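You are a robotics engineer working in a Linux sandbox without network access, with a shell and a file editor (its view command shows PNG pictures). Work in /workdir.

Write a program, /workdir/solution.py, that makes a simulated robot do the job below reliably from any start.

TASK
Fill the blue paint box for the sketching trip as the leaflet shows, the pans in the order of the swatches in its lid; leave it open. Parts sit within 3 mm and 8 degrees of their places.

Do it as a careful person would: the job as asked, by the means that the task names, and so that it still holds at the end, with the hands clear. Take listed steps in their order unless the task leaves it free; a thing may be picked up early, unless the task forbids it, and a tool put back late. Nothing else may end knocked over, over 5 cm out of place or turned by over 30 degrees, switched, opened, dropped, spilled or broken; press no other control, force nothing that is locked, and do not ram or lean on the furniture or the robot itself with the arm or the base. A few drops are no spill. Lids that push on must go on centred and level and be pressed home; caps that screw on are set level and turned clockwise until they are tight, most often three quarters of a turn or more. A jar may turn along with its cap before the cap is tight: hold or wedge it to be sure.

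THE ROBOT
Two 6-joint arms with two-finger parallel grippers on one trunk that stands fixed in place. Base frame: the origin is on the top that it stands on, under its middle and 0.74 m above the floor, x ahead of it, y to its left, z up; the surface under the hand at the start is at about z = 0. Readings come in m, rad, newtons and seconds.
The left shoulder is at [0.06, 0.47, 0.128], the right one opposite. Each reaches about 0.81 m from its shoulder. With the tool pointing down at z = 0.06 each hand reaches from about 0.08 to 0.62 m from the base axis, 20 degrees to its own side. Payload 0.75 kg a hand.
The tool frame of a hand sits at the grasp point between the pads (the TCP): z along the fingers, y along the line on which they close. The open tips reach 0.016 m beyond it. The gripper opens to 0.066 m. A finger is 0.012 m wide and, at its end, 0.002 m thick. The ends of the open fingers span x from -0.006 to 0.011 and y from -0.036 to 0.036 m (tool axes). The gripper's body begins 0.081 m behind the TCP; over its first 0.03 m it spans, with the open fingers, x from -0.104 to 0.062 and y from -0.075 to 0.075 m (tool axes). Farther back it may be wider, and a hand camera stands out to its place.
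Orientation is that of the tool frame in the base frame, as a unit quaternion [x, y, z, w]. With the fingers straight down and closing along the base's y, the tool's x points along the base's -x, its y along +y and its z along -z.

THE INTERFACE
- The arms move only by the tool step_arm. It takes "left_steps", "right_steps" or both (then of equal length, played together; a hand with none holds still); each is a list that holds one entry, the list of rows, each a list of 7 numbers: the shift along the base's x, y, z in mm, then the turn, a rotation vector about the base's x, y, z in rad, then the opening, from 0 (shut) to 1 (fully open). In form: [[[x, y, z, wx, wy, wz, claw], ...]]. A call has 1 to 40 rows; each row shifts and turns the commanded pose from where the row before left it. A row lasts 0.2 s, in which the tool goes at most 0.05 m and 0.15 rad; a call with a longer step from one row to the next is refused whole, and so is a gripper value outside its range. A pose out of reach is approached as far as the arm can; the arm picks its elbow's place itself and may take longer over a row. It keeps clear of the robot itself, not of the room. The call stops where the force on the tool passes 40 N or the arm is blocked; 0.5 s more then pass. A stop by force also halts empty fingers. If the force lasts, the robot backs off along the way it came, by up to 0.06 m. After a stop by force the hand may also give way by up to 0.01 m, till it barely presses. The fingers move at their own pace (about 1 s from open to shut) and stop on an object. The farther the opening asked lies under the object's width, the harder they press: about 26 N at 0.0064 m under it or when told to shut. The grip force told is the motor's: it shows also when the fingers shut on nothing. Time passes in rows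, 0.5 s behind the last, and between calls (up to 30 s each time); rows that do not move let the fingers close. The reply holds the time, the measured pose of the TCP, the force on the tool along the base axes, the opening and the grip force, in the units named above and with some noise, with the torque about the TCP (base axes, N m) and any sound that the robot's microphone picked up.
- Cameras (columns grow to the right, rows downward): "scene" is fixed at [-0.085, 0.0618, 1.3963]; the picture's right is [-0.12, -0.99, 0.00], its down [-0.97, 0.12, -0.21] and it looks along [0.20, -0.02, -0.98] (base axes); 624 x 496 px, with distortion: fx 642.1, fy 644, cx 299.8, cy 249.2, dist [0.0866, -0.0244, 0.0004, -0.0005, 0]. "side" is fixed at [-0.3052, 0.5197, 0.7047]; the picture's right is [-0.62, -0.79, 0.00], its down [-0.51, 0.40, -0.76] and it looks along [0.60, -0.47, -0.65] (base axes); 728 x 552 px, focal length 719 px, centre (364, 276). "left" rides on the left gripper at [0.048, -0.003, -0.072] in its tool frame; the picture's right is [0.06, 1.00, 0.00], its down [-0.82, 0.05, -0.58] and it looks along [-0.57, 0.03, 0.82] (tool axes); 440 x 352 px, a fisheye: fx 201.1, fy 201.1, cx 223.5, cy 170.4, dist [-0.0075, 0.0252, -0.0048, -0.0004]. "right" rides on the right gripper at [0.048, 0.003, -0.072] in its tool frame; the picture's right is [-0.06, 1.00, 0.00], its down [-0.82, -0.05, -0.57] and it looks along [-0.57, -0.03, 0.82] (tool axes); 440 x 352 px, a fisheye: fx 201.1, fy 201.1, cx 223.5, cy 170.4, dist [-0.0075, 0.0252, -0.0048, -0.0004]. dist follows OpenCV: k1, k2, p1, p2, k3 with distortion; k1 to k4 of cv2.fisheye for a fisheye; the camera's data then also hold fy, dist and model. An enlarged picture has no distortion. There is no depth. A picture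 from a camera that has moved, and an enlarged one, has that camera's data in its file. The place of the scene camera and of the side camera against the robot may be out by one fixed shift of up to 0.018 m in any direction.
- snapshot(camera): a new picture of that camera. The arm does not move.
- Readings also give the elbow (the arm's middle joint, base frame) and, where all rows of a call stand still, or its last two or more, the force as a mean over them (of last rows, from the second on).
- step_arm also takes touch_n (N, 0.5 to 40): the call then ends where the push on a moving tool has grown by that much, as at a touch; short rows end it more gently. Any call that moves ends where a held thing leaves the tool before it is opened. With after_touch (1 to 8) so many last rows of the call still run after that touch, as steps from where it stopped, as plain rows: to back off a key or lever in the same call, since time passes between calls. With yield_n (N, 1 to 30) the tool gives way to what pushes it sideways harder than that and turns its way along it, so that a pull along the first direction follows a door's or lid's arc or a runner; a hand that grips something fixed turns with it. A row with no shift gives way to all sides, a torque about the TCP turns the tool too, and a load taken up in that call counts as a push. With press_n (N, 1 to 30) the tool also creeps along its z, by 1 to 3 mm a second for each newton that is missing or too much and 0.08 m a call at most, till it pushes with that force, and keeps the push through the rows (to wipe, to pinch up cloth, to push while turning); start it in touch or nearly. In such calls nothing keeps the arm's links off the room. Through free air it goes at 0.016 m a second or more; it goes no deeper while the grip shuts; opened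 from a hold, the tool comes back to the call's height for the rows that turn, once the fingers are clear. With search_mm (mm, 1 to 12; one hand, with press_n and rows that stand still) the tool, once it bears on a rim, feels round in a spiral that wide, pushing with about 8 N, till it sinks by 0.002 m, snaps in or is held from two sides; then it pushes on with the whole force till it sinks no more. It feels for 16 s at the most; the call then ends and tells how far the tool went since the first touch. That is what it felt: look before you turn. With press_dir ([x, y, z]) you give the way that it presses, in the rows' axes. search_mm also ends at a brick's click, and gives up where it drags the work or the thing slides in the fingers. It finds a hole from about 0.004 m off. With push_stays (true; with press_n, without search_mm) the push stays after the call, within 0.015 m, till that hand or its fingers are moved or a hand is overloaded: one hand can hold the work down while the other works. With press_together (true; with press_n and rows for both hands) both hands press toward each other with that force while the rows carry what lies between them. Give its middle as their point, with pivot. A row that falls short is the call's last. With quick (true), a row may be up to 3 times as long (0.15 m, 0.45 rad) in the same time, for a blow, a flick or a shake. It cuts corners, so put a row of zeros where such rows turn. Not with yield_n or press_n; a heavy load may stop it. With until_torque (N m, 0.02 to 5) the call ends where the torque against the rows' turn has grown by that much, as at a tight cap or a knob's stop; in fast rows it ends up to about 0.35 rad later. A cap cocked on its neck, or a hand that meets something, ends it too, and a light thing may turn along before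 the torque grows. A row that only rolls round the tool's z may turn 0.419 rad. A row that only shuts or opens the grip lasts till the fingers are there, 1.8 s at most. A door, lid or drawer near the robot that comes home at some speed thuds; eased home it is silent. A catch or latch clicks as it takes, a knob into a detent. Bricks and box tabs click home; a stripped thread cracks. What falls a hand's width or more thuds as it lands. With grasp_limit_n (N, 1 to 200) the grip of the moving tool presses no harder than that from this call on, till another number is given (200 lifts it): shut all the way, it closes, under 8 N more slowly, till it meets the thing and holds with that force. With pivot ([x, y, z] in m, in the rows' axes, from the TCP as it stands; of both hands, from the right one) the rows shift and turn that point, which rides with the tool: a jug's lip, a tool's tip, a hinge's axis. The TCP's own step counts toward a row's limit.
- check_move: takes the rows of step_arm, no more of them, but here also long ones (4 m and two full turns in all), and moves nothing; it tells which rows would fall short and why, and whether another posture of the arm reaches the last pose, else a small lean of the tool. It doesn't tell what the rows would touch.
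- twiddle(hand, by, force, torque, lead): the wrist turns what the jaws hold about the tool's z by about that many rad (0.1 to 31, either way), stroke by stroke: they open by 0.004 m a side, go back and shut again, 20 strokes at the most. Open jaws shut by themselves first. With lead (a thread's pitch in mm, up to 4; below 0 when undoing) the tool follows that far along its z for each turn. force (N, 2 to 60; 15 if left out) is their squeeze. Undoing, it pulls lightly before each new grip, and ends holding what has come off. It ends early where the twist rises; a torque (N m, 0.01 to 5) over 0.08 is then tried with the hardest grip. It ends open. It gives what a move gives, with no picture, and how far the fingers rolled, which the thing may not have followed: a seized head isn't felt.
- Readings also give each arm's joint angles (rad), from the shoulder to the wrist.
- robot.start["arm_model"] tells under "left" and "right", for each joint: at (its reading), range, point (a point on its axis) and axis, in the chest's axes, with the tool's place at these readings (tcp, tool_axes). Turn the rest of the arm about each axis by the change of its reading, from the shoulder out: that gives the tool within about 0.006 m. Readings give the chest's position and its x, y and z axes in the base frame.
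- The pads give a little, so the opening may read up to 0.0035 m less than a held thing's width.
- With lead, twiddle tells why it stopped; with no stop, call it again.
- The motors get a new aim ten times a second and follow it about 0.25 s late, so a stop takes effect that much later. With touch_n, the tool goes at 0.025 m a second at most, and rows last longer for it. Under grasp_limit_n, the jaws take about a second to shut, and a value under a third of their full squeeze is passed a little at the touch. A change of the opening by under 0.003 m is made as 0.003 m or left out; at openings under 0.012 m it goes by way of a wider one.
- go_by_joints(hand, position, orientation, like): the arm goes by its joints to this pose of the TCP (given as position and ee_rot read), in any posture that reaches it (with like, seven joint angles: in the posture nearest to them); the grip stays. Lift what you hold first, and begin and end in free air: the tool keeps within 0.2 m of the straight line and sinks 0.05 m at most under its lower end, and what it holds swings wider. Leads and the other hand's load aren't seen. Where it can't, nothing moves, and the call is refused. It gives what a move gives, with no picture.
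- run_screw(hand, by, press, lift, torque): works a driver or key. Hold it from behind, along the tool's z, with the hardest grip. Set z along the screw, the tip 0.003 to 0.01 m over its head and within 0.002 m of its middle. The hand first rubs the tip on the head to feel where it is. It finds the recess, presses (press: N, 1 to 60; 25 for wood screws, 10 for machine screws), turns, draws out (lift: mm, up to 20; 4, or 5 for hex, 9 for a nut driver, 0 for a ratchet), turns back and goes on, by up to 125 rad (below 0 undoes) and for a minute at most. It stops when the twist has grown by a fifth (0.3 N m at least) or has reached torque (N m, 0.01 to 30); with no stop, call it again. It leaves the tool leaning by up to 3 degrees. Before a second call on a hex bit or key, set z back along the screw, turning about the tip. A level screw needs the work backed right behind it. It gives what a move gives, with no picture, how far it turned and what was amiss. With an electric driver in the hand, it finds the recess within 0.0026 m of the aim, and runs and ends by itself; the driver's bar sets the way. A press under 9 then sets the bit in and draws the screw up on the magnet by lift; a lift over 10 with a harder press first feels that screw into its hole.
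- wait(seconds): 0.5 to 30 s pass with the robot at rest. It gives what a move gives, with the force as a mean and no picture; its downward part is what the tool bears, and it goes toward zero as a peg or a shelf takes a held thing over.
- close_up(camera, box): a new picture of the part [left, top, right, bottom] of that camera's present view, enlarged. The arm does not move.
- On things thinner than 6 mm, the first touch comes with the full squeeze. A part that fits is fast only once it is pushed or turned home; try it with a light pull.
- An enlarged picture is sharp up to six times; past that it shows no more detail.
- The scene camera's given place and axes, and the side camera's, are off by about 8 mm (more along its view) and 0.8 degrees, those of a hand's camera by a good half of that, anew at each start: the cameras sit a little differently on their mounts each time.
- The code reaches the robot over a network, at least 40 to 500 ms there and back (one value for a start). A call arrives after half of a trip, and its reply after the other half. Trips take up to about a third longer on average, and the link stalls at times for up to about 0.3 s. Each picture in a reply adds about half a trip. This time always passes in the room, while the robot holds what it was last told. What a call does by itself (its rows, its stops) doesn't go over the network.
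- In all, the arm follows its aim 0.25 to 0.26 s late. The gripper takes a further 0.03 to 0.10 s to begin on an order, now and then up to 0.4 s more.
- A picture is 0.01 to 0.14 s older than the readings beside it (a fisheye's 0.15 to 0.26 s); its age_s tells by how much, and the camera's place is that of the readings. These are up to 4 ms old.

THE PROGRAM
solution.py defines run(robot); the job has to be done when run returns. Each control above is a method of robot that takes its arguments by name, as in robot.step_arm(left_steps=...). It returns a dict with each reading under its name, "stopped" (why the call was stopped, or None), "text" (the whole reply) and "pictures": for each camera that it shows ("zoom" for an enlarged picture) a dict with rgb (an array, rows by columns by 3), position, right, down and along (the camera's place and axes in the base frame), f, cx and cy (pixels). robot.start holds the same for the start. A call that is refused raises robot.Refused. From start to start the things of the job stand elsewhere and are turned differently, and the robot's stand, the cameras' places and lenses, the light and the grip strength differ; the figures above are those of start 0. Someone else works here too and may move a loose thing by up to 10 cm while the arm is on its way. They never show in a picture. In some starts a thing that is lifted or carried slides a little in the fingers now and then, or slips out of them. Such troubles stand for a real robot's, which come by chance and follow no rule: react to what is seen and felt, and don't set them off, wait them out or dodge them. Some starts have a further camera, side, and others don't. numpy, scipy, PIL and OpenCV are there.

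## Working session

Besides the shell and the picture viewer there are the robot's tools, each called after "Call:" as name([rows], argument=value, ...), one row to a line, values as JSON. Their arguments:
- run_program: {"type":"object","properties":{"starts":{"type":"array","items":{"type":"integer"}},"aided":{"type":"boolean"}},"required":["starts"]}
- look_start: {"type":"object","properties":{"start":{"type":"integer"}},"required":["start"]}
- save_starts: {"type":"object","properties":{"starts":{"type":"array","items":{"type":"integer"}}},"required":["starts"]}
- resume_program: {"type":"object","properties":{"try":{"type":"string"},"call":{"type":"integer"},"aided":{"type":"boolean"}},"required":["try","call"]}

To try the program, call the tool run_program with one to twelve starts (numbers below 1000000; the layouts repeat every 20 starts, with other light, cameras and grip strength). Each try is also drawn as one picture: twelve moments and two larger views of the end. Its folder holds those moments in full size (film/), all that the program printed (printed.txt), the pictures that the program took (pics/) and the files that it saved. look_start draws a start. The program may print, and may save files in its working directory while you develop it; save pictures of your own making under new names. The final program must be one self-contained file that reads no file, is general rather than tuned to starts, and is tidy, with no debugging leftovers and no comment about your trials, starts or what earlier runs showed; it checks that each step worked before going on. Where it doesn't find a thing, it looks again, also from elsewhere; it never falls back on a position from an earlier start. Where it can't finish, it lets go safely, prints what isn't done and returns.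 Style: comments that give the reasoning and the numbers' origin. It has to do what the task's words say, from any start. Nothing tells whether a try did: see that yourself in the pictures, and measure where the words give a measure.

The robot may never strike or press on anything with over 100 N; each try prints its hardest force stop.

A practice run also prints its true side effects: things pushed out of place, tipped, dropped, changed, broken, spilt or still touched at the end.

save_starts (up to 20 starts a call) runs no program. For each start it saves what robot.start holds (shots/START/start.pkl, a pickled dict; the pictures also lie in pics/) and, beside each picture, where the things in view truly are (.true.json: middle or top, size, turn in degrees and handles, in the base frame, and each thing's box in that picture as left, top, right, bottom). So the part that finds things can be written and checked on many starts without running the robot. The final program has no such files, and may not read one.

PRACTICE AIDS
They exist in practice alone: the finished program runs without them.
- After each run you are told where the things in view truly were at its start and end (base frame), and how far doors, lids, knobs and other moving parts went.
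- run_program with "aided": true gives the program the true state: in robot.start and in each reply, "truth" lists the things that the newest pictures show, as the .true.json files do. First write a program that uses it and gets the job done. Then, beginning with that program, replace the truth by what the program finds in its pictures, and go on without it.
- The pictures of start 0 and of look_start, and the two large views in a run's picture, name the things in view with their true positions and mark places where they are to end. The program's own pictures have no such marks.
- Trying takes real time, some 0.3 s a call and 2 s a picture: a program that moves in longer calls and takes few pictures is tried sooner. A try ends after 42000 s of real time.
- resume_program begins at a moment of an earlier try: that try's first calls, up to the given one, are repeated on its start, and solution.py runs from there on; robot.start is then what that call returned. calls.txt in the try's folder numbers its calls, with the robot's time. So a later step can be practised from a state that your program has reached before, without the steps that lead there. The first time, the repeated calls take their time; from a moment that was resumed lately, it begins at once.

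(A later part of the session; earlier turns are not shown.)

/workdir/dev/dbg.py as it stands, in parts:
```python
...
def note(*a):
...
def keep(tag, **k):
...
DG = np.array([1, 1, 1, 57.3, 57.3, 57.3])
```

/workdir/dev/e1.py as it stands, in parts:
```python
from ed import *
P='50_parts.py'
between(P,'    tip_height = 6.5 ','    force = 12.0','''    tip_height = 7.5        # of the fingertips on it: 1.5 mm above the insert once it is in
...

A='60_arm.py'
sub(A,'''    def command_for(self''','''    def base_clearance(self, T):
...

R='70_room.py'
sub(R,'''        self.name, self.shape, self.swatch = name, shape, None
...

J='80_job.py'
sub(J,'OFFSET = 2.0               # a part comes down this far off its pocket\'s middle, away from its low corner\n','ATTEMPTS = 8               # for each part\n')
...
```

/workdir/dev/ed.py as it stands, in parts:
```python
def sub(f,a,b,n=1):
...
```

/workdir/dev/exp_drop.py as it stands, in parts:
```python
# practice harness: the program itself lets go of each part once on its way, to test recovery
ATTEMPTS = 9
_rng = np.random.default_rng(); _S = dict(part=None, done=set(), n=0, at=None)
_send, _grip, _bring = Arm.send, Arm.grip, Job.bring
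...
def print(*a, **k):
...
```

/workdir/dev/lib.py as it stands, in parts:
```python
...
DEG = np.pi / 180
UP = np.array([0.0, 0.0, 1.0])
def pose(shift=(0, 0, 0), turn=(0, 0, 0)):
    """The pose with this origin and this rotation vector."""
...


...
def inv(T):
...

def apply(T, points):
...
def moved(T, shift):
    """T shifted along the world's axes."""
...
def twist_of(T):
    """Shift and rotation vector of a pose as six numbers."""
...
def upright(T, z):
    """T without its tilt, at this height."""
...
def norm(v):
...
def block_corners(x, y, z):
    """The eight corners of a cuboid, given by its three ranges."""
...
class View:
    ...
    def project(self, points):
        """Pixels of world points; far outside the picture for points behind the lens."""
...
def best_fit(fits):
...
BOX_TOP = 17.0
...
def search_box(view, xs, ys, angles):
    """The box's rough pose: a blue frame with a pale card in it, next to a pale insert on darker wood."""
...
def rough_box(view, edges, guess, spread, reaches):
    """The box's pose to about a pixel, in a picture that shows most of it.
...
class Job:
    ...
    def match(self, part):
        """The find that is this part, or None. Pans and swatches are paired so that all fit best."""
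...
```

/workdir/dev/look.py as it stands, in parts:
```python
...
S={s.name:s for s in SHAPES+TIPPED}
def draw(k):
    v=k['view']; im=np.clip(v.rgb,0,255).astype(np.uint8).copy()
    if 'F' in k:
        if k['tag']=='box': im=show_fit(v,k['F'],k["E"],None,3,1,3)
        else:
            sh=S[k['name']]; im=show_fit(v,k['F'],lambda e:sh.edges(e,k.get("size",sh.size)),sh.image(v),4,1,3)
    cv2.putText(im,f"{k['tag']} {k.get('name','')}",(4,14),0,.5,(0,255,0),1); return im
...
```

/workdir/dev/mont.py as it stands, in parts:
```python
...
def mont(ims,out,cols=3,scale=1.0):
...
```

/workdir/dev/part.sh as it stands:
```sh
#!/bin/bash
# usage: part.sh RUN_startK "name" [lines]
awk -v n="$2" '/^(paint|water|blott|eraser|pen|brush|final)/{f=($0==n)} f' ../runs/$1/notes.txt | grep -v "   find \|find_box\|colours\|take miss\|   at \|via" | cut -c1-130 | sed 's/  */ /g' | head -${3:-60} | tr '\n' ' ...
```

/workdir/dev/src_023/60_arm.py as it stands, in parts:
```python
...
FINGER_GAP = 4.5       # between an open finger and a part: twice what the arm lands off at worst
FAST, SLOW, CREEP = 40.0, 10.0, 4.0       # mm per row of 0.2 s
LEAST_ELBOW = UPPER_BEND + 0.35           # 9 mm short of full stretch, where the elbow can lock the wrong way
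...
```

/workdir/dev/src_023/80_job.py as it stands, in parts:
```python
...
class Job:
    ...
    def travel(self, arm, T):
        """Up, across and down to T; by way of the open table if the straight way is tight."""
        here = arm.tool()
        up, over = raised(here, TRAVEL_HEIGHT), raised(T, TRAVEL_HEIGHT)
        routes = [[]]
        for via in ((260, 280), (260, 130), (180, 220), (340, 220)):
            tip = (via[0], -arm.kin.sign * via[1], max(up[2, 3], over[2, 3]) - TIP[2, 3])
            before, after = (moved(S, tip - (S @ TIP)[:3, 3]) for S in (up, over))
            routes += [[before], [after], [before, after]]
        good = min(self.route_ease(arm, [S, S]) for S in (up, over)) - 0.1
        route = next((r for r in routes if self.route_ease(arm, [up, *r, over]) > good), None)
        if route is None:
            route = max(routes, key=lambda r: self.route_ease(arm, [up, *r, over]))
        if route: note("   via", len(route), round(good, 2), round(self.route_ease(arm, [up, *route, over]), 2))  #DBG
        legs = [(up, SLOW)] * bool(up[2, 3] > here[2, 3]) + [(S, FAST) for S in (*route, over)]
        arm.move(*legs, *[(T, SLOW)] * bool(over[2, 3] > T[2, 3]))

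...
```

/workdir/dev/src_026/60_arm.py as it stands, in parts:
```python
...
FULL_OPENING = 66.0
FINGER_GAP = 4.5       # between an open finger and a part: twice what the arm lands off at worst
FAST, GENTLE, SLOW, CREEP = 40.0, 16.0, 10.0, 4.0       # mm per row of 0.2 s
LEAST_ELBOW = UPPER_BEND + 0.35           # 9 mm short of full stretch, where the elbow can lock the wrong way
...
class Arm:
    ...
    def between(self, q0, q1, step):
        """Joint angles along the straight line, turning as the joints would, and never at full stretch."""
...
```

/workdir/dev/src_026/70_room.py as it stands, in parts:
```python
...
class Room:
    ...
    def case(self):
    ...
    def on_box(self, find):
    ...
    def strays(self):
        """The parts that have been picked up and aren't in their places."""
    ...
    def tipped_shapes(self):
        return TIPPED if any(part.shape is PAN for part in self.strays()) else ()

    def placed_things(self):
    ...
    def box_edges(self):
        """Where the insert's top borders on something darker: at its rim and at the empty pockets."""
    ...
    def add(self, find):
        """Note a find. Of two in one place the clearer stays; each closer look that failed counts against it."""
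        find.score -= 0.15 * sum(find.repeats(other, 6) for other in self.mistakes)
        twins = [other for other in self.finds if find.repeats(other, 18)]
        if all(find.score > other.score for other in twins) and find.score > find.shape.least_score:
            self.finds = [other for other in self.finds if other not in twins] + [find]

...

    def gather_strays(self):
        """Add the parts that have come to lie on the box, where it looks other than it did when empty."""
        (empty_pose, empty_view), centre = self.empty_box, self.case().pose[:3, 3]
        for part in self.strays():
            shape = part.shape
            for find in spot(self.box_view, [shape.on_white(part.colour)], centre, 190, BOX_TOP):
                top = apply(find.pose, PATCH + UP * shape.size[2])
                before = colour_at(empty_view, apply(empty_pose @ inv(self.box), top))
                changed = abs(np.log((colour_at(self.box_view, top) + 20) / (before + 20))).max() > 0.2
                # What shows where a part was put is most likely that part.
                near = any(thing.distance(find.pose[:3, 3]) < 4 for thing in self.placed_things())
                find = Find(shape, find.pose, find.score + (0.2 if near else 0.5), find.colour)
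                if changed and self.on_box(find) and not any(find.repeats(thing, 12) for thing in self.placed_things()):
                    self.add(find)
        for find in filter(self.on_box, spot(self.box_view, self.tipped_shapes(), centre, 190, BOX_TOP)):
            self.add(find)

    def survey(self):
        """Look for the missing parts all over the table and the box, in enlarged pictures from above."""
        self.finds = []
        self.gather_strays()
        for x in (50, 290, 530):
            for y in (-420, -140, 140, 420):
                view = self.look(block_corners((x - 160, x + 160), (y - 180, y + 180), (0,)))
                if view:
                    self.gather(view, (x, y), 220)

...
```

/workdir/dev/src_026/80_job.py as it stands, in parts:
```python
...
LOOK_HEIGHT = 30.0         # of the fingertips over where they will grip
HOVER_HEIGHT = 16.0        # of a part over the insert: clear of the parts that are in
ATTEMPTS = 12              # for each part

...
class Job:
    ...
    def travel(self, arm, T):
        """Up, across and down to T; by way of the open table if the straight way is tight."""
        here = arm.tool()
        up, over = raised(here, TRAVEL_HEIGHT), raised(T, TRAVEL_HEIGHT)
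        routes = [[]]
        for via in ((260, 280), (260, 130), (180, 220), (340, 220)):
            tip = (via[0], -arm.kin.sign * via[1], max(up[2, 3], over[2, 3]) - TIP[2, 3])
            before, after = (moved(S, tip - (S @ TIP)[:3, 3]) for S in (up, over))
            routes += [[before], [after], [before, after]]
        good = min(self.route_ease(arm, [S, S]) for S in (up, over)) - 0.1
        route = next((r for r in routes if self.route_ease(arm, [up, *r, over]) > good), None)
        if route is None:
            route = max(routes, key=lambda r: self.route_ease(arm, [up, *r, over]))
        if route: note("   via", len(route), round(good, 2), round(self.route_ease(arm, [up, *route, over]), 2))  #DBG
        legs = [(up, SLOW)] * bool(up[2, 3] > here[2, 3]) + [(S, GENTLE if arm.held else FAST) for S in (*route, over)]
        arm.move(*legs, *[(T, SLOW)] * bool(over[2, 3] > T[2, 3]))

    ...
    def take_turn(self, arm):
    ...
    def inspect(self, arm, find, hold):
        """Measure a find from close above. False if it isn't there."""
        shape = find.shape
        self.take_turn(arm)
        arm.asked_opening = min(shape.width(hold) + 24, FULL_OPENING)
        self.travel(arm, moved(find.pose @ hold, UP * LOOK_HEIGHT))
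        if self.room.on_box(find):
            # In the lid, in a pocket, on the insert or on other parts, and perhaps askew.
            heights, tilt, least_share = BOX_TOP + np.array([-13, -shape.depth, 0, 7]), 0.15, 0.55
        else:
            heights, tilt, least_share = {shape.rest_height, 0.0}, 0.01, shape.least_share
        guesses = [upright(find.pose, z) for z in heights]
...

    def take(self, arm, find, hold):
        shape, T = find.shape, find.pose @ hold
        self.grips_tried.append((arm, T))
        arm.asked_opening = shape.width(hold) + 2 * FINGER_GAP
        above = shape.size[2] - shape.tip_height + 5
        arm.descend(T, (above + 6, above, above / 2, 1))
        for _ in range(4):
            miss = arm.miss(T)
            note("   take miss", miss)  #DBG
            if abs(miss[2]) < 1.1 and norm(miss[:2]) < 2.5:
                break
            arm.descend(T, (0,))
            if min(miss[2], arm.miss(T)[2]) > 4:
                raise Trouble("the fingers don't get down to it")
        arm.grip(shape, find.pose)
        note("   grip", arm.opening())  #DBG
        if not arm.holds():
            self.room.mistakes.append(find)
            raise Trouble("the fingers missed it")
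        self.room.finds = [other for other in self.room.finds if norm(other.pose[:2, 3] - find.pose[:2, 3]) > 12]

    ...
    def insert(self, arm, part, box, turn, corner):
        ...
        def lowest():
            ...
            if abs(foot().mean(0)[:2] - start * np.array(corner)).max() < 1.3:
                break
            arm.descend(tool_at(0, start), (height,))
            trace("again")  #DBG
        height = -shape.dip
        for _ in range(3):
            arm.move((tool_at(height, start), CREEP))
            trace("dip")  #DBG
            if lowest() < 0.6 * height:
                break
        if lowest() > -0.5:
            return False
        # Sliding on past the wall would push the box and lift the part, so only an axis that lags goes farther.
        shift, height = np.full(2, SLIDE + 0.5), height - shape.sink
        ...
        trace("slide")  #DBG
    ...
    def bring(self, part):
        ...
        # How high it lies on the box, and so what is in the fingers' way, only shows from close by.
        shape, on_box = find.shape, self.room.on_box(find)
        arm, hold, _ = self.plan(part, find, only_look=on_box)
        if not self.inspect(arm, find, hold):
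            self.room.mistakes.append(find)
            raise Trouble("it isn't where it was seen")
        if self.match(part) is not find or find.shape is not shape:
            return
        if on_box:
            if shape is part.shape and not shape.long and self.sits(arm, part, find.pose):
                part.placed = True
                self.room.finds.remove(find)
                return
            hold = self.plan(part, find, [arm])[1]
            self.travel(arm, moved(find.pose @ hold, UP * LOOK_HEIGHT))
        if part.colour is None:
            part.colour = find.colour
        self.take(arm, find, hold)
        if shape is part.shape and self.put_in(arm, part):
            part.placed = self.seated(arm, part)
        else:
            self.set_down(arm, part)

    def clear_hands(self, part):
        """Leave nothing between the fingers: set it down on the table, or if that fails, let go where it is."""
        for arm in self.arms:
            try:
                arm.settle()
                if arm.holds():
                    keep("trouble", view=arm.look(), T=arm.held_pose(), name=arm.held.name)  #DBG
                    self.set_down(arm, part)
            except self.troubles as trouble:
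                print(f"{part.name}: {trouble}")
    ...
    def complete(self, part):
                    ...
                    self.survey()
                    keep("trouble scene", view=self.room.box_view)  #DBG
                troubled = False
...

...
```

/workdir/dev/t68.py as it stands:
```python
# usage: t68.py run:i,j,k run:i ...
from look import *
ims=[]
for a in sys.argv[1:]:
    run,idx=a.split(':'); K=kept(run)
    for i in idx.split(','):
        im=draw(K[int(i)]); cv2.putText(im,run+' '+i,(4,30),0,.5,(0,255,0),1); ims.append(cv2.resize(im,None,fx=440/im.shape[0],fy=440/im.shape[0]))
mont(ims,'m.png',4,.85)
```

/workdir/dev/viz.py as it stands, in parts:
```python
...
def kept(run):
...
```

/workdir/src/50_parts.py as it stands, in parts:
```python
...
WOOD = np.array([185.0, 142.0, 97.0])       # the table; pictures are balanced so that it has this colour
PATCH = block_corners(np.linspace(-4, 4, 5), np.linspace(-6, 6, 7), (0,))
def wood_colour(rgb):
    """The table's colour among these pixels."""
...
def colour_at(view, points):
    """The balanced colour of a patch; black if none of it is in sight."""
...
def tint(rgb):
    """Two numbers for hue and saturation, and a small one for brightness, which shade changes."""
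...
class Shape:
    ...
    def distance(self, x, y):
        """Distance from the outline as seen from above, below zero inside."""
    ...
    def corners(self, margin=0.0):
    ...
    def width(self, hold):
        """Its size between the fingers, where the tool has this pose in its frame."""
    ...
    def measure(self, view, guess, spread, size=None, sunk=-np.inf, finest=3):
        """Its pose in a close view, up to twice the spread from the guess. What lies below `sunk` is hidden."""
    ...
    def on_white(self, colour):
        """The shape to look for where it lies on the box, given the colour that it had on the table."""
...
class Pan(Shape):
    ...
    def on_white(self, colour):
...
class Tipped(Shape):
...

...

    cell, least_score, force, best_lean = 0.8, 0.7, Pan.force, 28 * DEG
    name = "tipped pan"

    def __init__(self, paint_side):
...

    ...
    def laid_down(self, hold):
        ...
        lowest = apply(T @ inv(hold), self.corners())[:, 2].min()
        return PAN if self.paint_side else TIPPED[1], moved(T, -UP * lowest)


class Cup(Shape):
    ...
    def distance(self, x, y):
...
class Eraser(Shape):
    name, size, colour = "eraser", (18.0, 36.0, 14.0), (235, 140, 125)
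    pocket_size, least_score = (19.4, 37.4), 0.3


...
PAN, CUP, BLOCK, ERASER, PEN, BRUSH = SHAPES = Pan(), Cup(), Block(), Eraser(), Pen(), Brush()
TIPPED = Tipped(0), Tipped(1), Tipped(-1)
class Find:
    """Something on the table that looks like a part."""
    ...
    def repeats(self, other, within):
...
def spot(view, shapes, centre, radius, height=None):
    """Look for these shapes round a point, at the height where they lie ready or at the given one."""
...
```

View /workdir/dev/m.png

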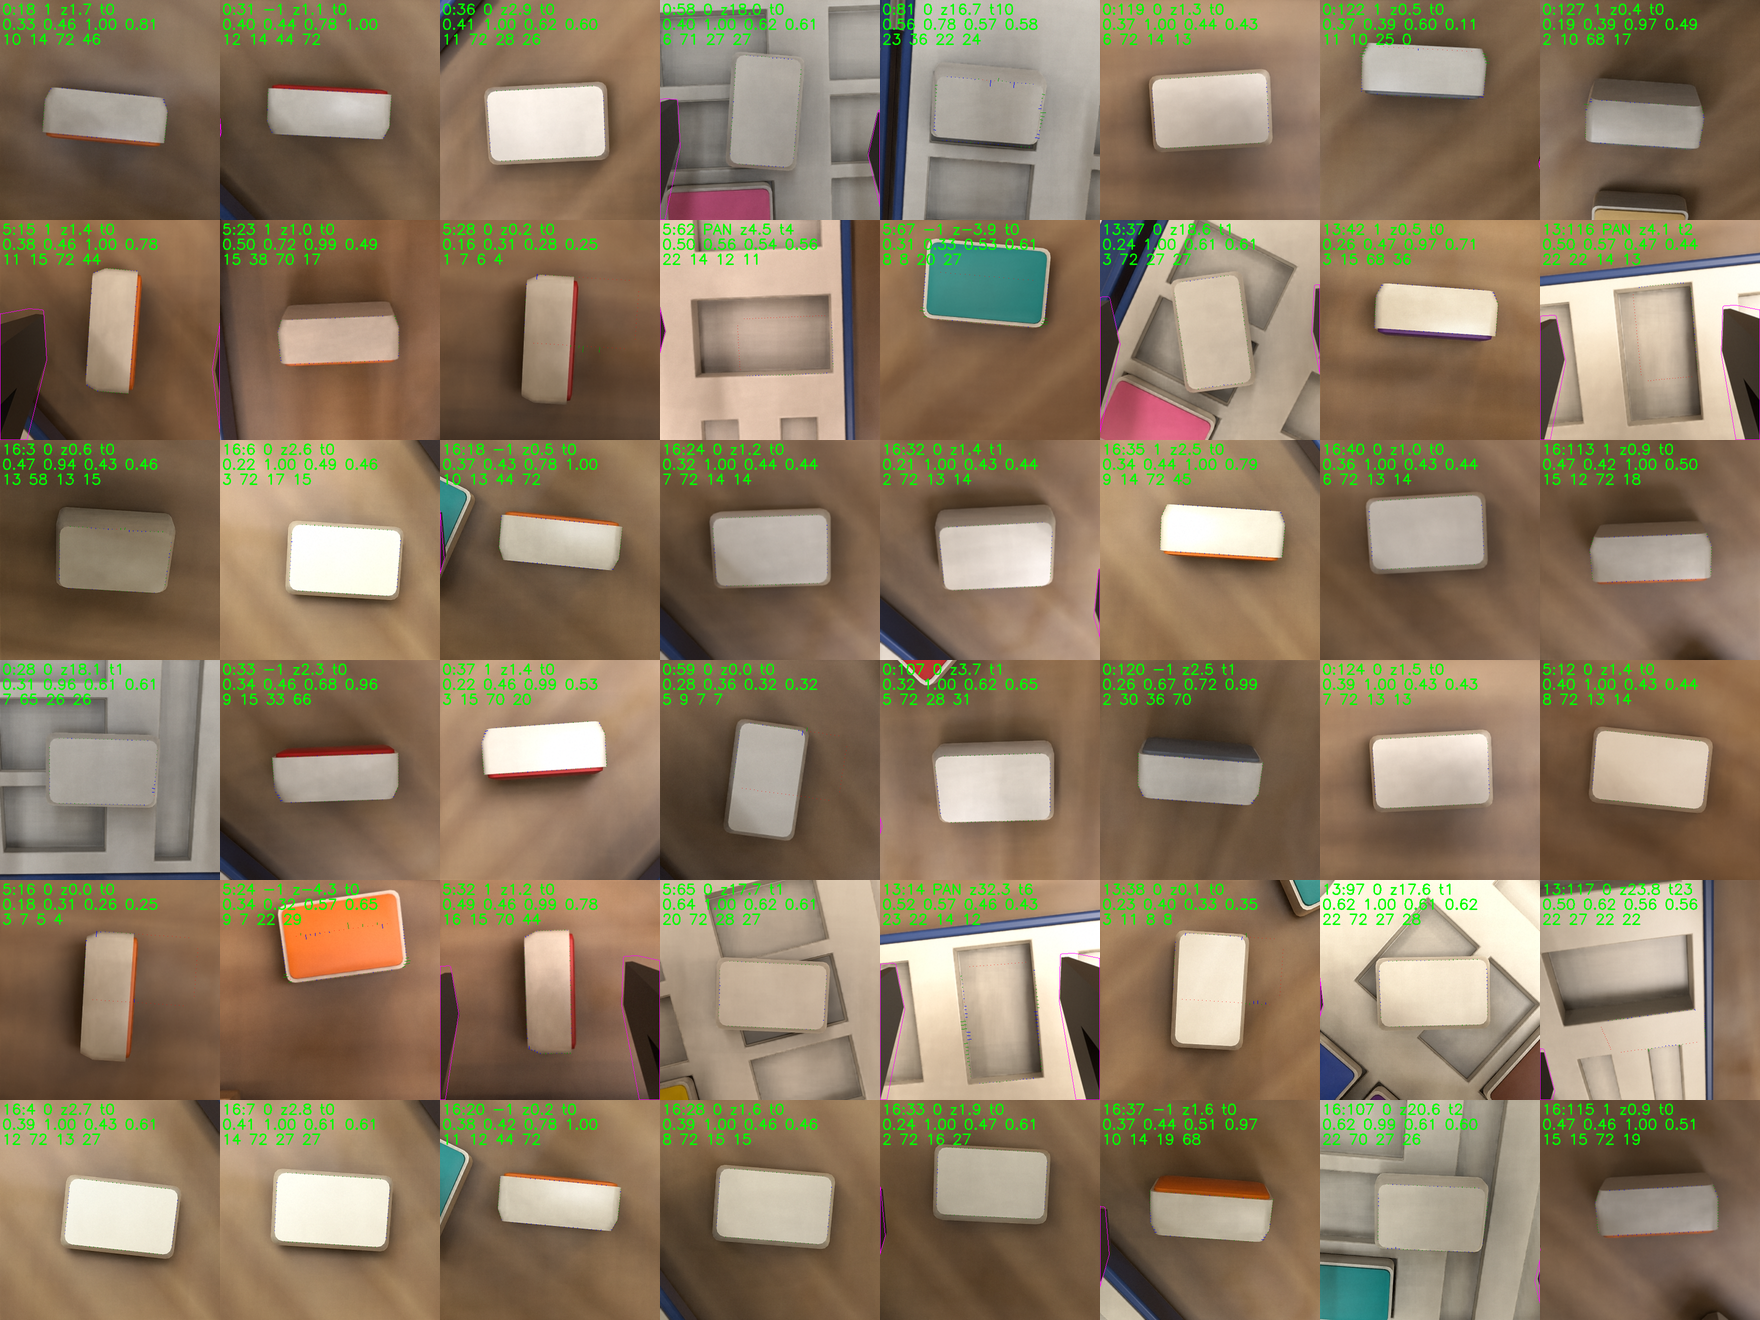

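```bash
cd /workdir/dev; python3 t64.py 023; python3 t64.py 022; python3 - <<'EOF'
import glob,re,numpy as np
v=[]
for f in glob.glob('/workdir/runs/02[23]_*/notes.txt'):
    prev=''
    for l in open(f):
        if re.match(r'(paint|water|blott|eraser|pen|brush)',l): name=l.strip()
        if ' dip ' in l and ' dip ' not in prev: v.append((float(l.split(']')[1].split()[0]),name,f.split('/')[3]))
        prev=l
print(len(v),sorted(v)[-12:])
EOF
./part.sh 026_start13 eraser | cut -c1-200; for r in 0 5 13 16; do grep -h -A1 "   inspect" ../runs/026_start$r/notes.txt >/dev/null; done; python3 - <<'EOF'
import glob,re
# shares of on-box inspects that were followed by a good grip
out={}
for f in glob.glob('/workdir/runs/02[456]_*/notes.txt'):
    L=[l for l in open(f) if not re.match(r'   (find|colours|via|take)|find_box',l)]
    for i,l in enumerate(L):
        if re.match(r'(paint|water|blott|eraser|pen|brush)',l): name=l.split()[0]
        if l.startswith('   inspect') and (L[i+1].startswith('   box') or L[i+1].startswith('   plan')):
            out.setdefault(name,[]).append(float(l.split()[1]))
for k,v in out.items(): print(k,sorted(v))
EOF
```

```text
pan 151 0.05/0.17(start35:56) 0.81/0.81(start35:49) 1.00/1.00(start32:1) 1.00/1.00(start32:7) 1.00/1.00(start32:13) 1.00/1.00(start32:19) 1.00/1.00(start32:25) 1.00/1.00(start32:31) 1.00/1.00(start32:37) 1.00/1.00(start32:43) 1.00/1.00(start32:49) 1.00/1.00(start32:55) 1.00/1.00(start32:56) 1.00/1.00(start32:62)
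cup 24 0.95/0.96(start33:89) 0.95/0.98(start37:73) 0.96/0.96(start32:80) 0.96/0.97(start41:86)
blotting block 14 0.88/0.88(start32:86) 0.88/0.88(start41:97) 0.90/0.90(start35:88) 0.92/0.92(start33:95)
eraser 12 0.94/0.94(start34:91) 0.99/0.99(start41:103) 1.00/1.00(start32:92) 1.00/1.00(start33:101)
pen 13 0.76/0.76(start58:97) 0.77/0.77(start35:100) 0.77/0.78(start41:109) 0.78/0.78(start36:97)
brush 13 0.78/0.79(start41:113) 0.80/0.80(start34:101) 0.80/0.80(start45:101) 0.80/0.80(start58:101)
pan 155 0.01/0.04(start22:9) 0.02/0.08(start26:1) 0.03/0.11(start30:1) 0.11/0.28(start31:1) 0.63/0.68(start25:8) 0.86/0.98(start24:19) 0.95/0.99(start28:49) 1.00/1.00(start20:1) 1.00/1.00(start20:7) 1.00/1.00(start20:16) 1.00/1.00(start20:22) 1.00/1.00(start20:28) 1.00/1.00(start20:34) 1.00/1.00(start20:40)
cup 26 0.03/0.11(start28:80) 0.95/0.96(start25:85) 0.96/0.96(start23:87) 0.96/0.96(start28:82)
blotting block 12 0.81/0.81(start29:85) 0.90/0.90(start26:87) 0.93/0.93(start21:85) 0.93/0.93(start22:92)
eraser 12 0.96/0.96(start21:91) 0.99/0.99(start22:98) 1.00/1.00(start20:94) 1.00/1.00(start23:99)
pen 13 0.74/0.74(start27:99) 0.77/0.77(start28:100) 0.78/0.78(start22:104) 0.86/0.86(start31:105)
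brush 12 0.76/0.76(start29:103) 0.81/0.81(start21:101) 0.82/0.82(start25:107) 0.82/0.82(start27:103)
446 [(0.0, 'paint pan 11', '023_start36'), (0.0, 'paint pan 11', '023_start51'), (0.2, 'paint pan 10', '022_start27'), (0.2, 'paint pan 12', '023_start32'), (0.2, 'paint pan 4', '023_start35'), (0.3, 'paint pan 6', '022_start24'), (0.5, 'paint pan 3', '022_start26'), (0.5, 'paint pan 4', '022_start20'), (0.6, 'paint pan 3', '022_start20'), (0.8, 'paint pan 6', '022_start23'), (1.0, 'paint pan 4', '023_start58'), (1.1, 'paint pan 5', '022_start30')]
eraser; plan right 1.96 [-0. 0. 7.5 -0. 0. -0. ]; inspect 1.0 112 [ 0.17 0.95 -0.22 0.01 0.33 -2.32]; grip 34.5; way 1.0 180 (1, 1);DROP 10 46 [ 245.96 -211.39 51.6 ];TROUBLE dropped for practice
 plan right 1.96 [-0. -0. 7.5 0. 0. 0. ]; inspect 0.57 64 [ 1.09 -5.66 3.24 1.45 5.63 -4.59]; box 0.9 275 [-0.43 -0. 0.76 -0.06 0.06 0.06]; seated 1.0 0 [-108.08 53.66 8.43 8.99 -1.72 -178.66] 5174.1;
 plan right 1.75 [ 0. -0. 7.5 0. -0. 0. ]; inspect 0.38 43 [ 8.93 -2.71 0.71 -0.12 0.01 5.06];TROUBLE it isn't where it was seen
 plan left 1.71 [-0. -0. 8.37 -0. -0.17 -0. ]; inspect 0.49 55 [ 2.23 -6.77 3.02 1.23 -5.33 3.47];TROUBLE it isn't where it was seen
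 plan right 1.35 [ 0. -0. 9.21 0. 0.35 0. ]; inspect 0.42 47 [ 1.17 -2.25 -3.58 -0.02 -0.12 4.75];TROUBLE it isn't where it was seen
TROUBLE it can't be found
 plan left 1.71 [ 0. -0. 8.37 0.27 -0. 3.13]; inspect 0.54 61 [ 5.46 3.28 2. -1.36 -7.26 4.03];TROUBLE it isn't where it was seen
 plan right 1.35 [ 0. -0. 7.5 0. -0. 0. ]; inspect 0.36 40 [ 9.55 -2.1 -0.06 -0.21 0.01 5.14];TROUBLE it isn't where it was seen
 plan left 1.62 [-0. 0. 8.37 -0.27 0. 3.13]; inspect 0.7 78 [ -4.59 0.41 -13.43 -0.38 9.23 3.07]; box 0.88 350 [ 0.69 -0.15 0.73 -0.02 -0.06 -0.04]; seated 1.0 0 [-103.09 47.44 -8.03 -14.38 -0.21 179.

paint [0.56, 0.66, 0.68, 0.8, 0.8, 0.81, 0.81, 0.81, 0.81, 0.81, 1.0, 1.0, 1.0, 1.0, 1.0, 1.0, 1.0, 1.0, 1.0, 1.0, 1.0, 1.0, 1.0, 1.0, 1.0, 1.0, 1.0, 1.0, 1.0, 1.0, 1.0]
water [0.88, 0.9, 0.92, 0.93, 0.97]
eraser [0.57, 0.7, 0.86, 0.94, 0.96, 0.97]
pen [0.56, 0.69, 0.7, 0.71, 0.75, 0.78, 0.8, 0.8, 0.85, 0.86, 0.9]
brush [0.59, 0.6, 0.61, 0.62, 0.66, 0.68, 0.69, 0.69, 0.69, 0.71, 0.73, 0.96]
blotting [0.87, 0.98, 0.98, 1.0, 1.0, 1.0]
```

```bash
cd /workdir/dev; python3 - <<'EOF'
from ed import *
sub('50_parts.py','''        return PAN if self.paint_side else TIPPED[1], moved(T, -UP * lowest)''','''        return PAN if self.paint_side else TIPPED[1], moved(T, (5, 0, -lowest))       # it falls 5 mm off the tips''')
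sub('50_parts.py','''    cell, least_score, force, best_lean = 0.8, 0.7, Pan.force, 28 * DEG
    name = "tipped pan"
''','''    name, cell, least_score, least_share = "tipped pan", 0.8, 0.7, 0.7
    force, best_lean = Pan.force, 28 * DEG
''')
sub('50_parts.py','pocket_size, least_score = (19.4, 37.4), 0.3','pocket_size, least_score, least_share = (19.4, 37.4), 0.3, 0.75')
sub('60_arm.py','FAST, GENTLE, SLOW, CREEP = 40.0, 16.0, 10.0, 4.0','FAST, SLOW, CREEP = 40.0, 10.0, 4.0')
sub('80_job.py','(S, GENTLE if arm.held else FAST)','(S, FAST)')
between('80_job.py','''        shape = find.shape
        self.take_turn(arm)''','    def take(self','''        shape, on_box = find.shape, self.room.on_box(find)
        self.take_turn(arm)
        arm.asked_opening = min(shape.width(hold) + 24, FULL_OPENING)
        self.travel(arm, moved(find.pose @ hold, UP * LOOK_HEIGHT))
        if on_box:
            # In the lid, in a pocket, on the insert or on other parts, and perhaps askew.
            heights, tilt = BOX_TOP + np.array([-13, -shape.depth, 0, 7]), 0.15
        else:
            heights, tilt = {shape.rest_height, 0.0}, 0.01
        guesses = [upright(find.pose, z) for z in heights]
        view = arm.look(np.vstack([apply(guess, shape.corners(7)) for guess in guesses]))
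        spread = [4, 4, 1 if shape.long else 3, tilt, tilt, 0.1]
        fits = {lie: best_fit(lie.measure(view, guess, spread) for guess in guesses)
                for lie in ((PAN, *TIPPED) if shape in TIPPED else (shape,))}
        shape, fit = max(fits.items(), key=lambda item: item[1].merit)
        note("   inspect", round(fit.share, 2), fit.count, twist_of(inv(find.pose) @ fit.pose) * DG, *[round(f.share, 2) for f in fits.values()] * (len(fits) > 1))  #DBG
        keep("inspect", name=shape.name, side=getattr(shape, "paint_side", None), view=view, T=find.pose, F=fit.pose)  #DBG
        # On the box, pockets and other parts offer edges that half fit.
        if fit.share < shape.least_share + 0.05 * on_box:
            self.grips_tried.append((arm, find.pose @ hold))
            return False
        find.pose = fit.pose if on_box else upright(fit.pose, fit.pose[2, 3])
        find.shape, find.score = shape, max(find.score, 1.0)
        # The scene camera also saw the swatches, so its colour stands unless this one is clearly another.
        # On the box, there is no wood in sight by which to balance it.
        colour = colour_at(view, apply(fit.pose, PATCH + UP * shape.size[2]))
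        if not on_box and colour.any() and norm(tint(colour) - tint(find.colour)) > 0.17:
            find.colour = colour
        return True

''')
sub('80_job.py','''            if lowest() < 0.6 * height:
                break
''','''            if not 0.6 * height < lowest() < 3:       # it is in, or it has met something on the insert
                break
''')
between('70_room.py','    def gather_strays(self):','    def survey(self):','''    def change_at(self, find):
        """By what share the box looks other under a find than it did when it was empty."""
        (empty_pose, empty_view), (x, y, z) = self.empty_box, find.shape.size
        steps = np.linspace(-0.4, 0.4, 9)
        top = apply(inv(self.box) @ find.pose, block_corners(x * steps, y * steps, (z,)))
        now, before = (cv2.remap(view.rgb * (WOOD / wood_colour(view.rgb)),
                                 view.project(apply(box, top))[None].astype(np.float32), None, cv2.INTER_LINEAR)
                       for view, box in ((self.box_view, self.box), (empty_view, empty_pose)))
        return abs(np.log((now + 20) / (before + 20))).max(2).mean()

    def gather_strays(self):
        """Add the parts that have come to lie on the box. They go before those on the table, being in their way."""
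        sought = [(part.shape, part.shape.on_white(part.colour)) for part in self.strays()]
        for shape, look in sought + [(shape, shape) for shape in self.tipped_shapes()]:
            for find in filter(self.on_box, spot(self.box_view, [look], self.case().pose[:3, 3], 190, BOX_TOP)):
                # What shows where a part was put is most likely that part.
                gap = min((thing.distance(find.pose[:3, 3]) for thing in self.placed_things()), default=np.inf)
                find = Find(shape, find.pose, find.score + (0.2 if gap < 4 else 0.8), find.colour)
                note("   stray", shape.name, round(find.score, 2), round(self.change_at(find), 3), find.pose[:2, 3])  #DBG
                if (self.change_at(find) > (0.04 if shape in TIPPED else 0.2)
                        and not any(find.repeats(thing, 12) for thing in self.placed_things())):
                    self.add(find)

''')
sub('70_room.py','return TIPPED if any(','return TIPPED[:2] if any(')
EOF
cd ..; python3 build.py dev/dbg.py; cd dev; cat > t71.py <<'EOF'
# gather_strays on recorded trouble scenes (tipped only); first trouble scene = empty box
from viz import *
import sys,re
ims=[]
for a in sys.argv[1:]:
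    run,idx=a.split(':'); K=kept(run)
    R=Room(None)
    def boxof(v):
        g=search_box(v,np.arange(-100,700,4.0),np.arange(-450,450,4.0),np.arange(-130,-50,3)*DEG)
        return upright(rough_box(v,R.box_edges(),g,[20,20,.1,1e-3,1e-3,.05],(24,12,6)).pose,BOX_TOP)
    R.empty_box=boxof(K[0]['view']),K[0]['view']
    sc=[i for i,k in enumerate(K) if k['tag']=='trouble scene']
    for j in idx.split(','):
        v=K[sc[int(j)]]['view']; R.box_view=v; R.box=boxof(v)
        im=cv2.resize(np.clip(v.rgb,0,255).astype(np.uint8),None,fx=2,fy=2)
        for f in filter(R.on_box,spot(v,TIPPED[:2],R.case().pose[:3,3],190,BOX_TOP)):
            p=(2*v.project(apply(f.pose,f.shape.corners()[[1,3,7,5]]))).astype(np.int32); cv2.polylines(im,[p],True,(255,0,0),1)
            cv2.putText(im,f"{f.score:.2f} {R.change_at(f):.3f}",tuple((p.mean(0)+(-50,22*f.shape.paint_side)).astype(int).tolist()),0,.7,(0,120,0),2)
        c=(2*v.project(R.box[:3,3])).astype(int); im=cv2.getRectSubPix(im,(720,640),(float(c[0]),float(c[1])-40))
        ims.append(im)
mont(ims,'m.png',4,.65)
EOF
python3 t71.py 026_start0:3,10,13,21 026_start5:9,14,22,24 026_start13:5,13 026_start16:6,19
```

```text
(no output)
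```

View /workdir/dev/m.png

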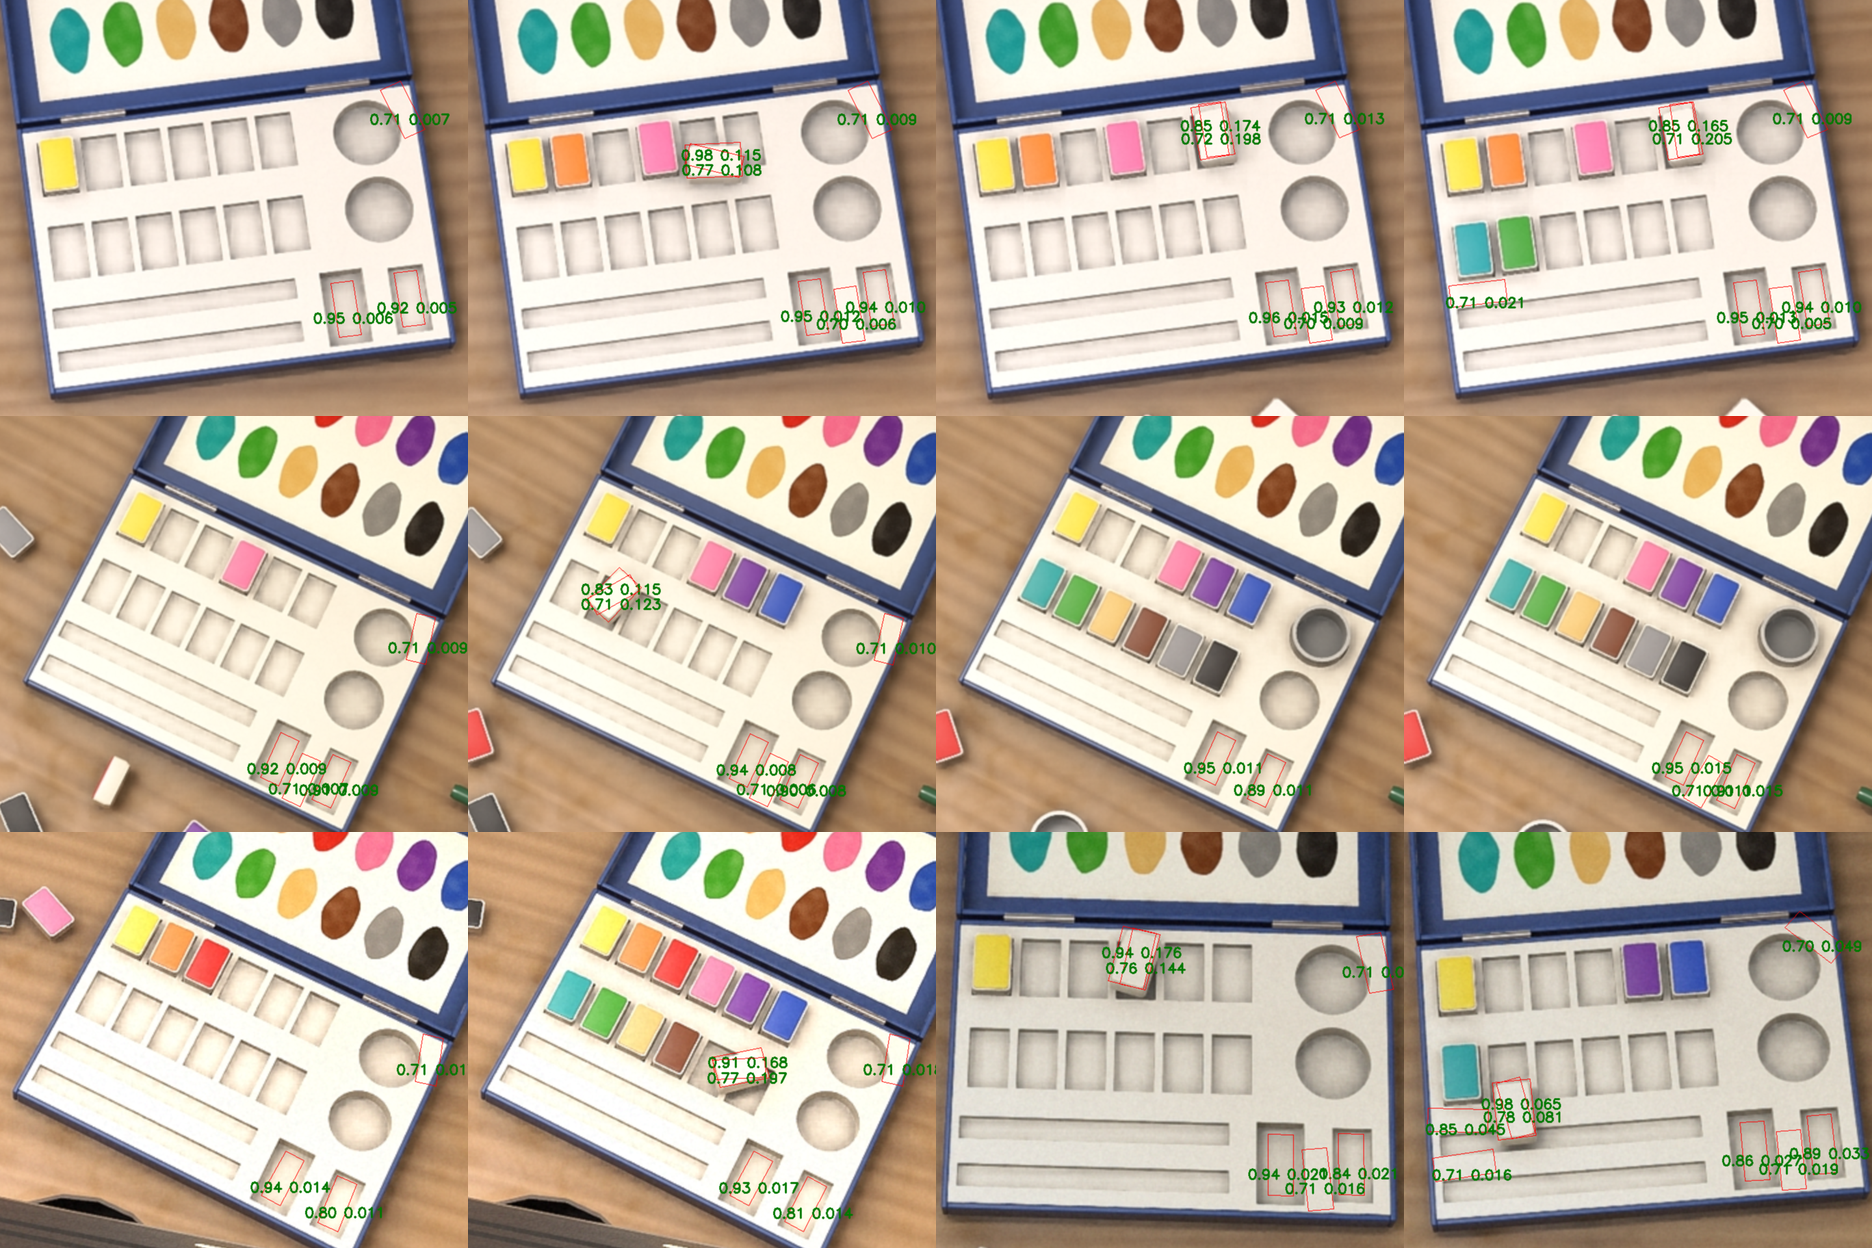

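```bash
cd /workdir/dev; python3 look.py 026_start16 | tr ';' '\n' | sed -n 41,82p | grep "trouble" | tr '\n' ';'; ./part.sh 026_start16 "paint pan 4" 300 | tail -4 | cut -c380-900; python3 t68.py 026_start16:$(python3 look.py 026_start16 | tr ';' '\n' | sed -n 41,85p | grep "trouble scene" | awk '{print $1}' | sed -n '1p;6,8p' | paste -sd,)
```

```text
 44 trouble pan; 45 trouble scene ; 49 trouble pan; 50 trouble scene ; 54 trouble pan; 55 trouble scene ; 59 trouble pan; 60 trouble scene ; 66 trouble pan; 67 trouble scene ; 71 trouble pan; 72 trouble scene ;1 -1.88] 6.0 11.6 yaw -0.14 tip 16.1; dip [-5.06 -1.44] 5.9 11.4 yaw 0.06 tip 15.9; dip [-5.58 -1.08] 5.7 11.3 yaw 0.2 tip 15.8;TROUBLE the right arm was stopped: stopped in row 3 (right hand): the force on the tool passed its limit at 40 N (the readings are; plan left 1.9 [0. 0. 7.17 0. 0.17 0. ]
] -1.0 4.5 yaw 0.67 tip 9.3; dip [-0.45 0.34] -1.1 4.3 yaw -0.28 tip 9.1; dip [-0.74 0.35] -1.0 4.7 yaw 0.33 tip 9.4; dip [-0.93 0.33] -1.2 4.3 yaw 0.53 tip 9.1; slide [-0.82 0.52] -1.0 3.2 yaw -0.48 tip 8.7; slide [-0.74 0.37] -1.1 3.0 yaw -0.55 tip 8.5; slide [-0.67 0.23] -1.1 2.9 yaw 0.03 tip 8.4; slide [-0.37 -0.09] -1.5 2.3 yaw -0.19 tip 8.0; level [ 1.19 -0.37] -0.9 -0.0 yaw 0.19 tip 7.1; home [ 1.09 -0.4 ] -1.0 -0.1 yaw 0.2 tip 7.0; hold 1.0 90 [-0.42 0.14 1.07 0.86 0.44 0.21] 29.1; check [ 0.8 -0.44] 0.2 1.0
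```

View /workdir/dev/m.png

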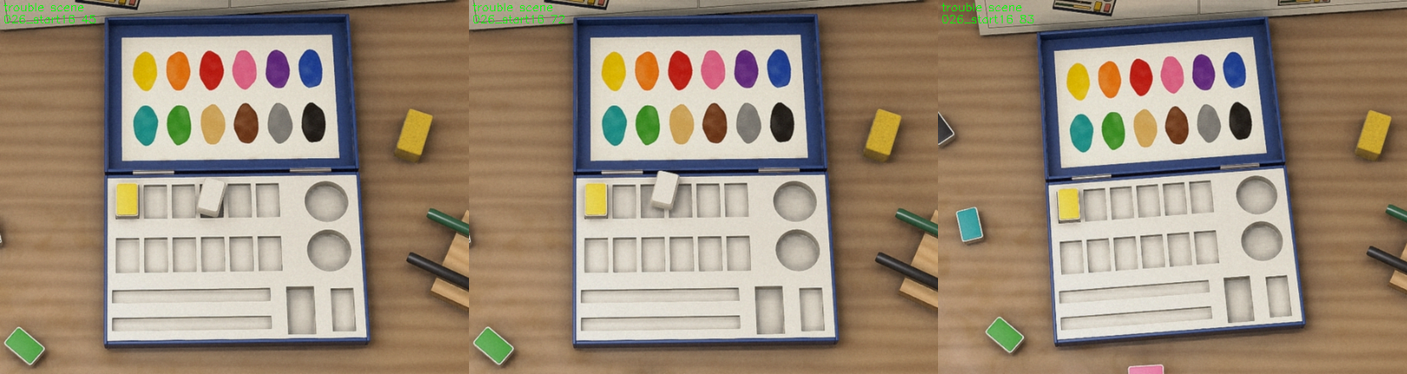

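```bash
cd /workdir/dev; python3 - <<'EOF'
from ed import *
sub('70_room.py','find.score -= 0.15 * sum(find.repeats(other, 6) for other in self.mistakes)','find.score *= 0.77 ** sum(find.repeats(other, 6) for other in self.mistakes)')
sub('70_room.py','(0.2 if gap < 4 else 0.8)','(0.2 if gap < 4 else 0.7)')
sub('80_job.py','ATTEMPTS = 12              # for each part','ATTEMPTS = 12              # for each part; righting a pan that has fallen over takes up to five')
s=open('exp_drop.py').read().replace('ATTEMPTS = 9\n','').replace('< .65','< .8')
s+='''
_complete = Job.complete
_chosen = set(_rng.choice(12, 4, replace=False).tolist())
def complete(self, part):
    if self.room.parts.index(part) in _chosen:
        _complete(self, part); builtins.print(part.name, part.placed, end='; ')
Job.complete = complete
def print(*a, **k): pass
'''
open('exp_drop_short.py','w').write(s)
s=open('look.py').read().replace("sh=S[k['name']];","sh=S[k['name']] if k.get('side') is None else TIPPED[k['side']];")
open('look.py','w').write(s)
EOF
cd ..; python3 build.py dev/dbg.py dev/exp_drop_short.py; cd dev; timeout 500 python3 t26.py 2>&1 | tail -5
```

```text
15 l+0:10/10 l+0:10/10 l+0:10/10 l-0:10/10 l-0:10/10 l-10:10/10 l+0:10/10 l+28:6/10 Xl-28:10/-3!RELAY l+10:10/10 l+0:10/10 l+0:10/10 r+0:10/10 r+10:10/10 r+0:10/10 2.0
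16 l+0:10/10 l-0:10/10 l+0:10/10 l+10:10/10 l+10:10/9 l+20:10/10 l-0:10/10 l+0:10/10 l+0:10/10 l+20:10/10 l+10:10/10 l+10:10/10 r+0:10/10 r+0:10/10 r+0:10/10 2.0
17 l+0:10/10 l+0:10/10 l+0:10/10 l+0:10/10 l+10:10/10 l+10:10/10 l+0:10/10 l+0:10/10 l-0:10/10 l+10:10/9 l+0:10/10 l-10:10/10 r+0:10/10 r+0:10/10 r+28:10/10 2.0
18 l-0:10/10 l+10:10/10 l+10:10/10 l+10:10/9 r+0:10/10 l-28:9/10 l+0:10/10 l-0:10/10 l+0:10/10 l+10:10/10 l+10:10/10 l+20:10/10 r+0:10/10 r+0:10/10 r+0:10/10 2.0
19 l-0:10/10 l-0:10/10 l+0:10/10 l+0:10/10 l+0:10/10 l+0:10/10 l+0:10/10 l-0:10/10 l+0:10/10 l+0:10/10 l+0:10/10 l+0:10/10 r+0:10/10 r+0:10/10 r+0:10/10 2.0
```

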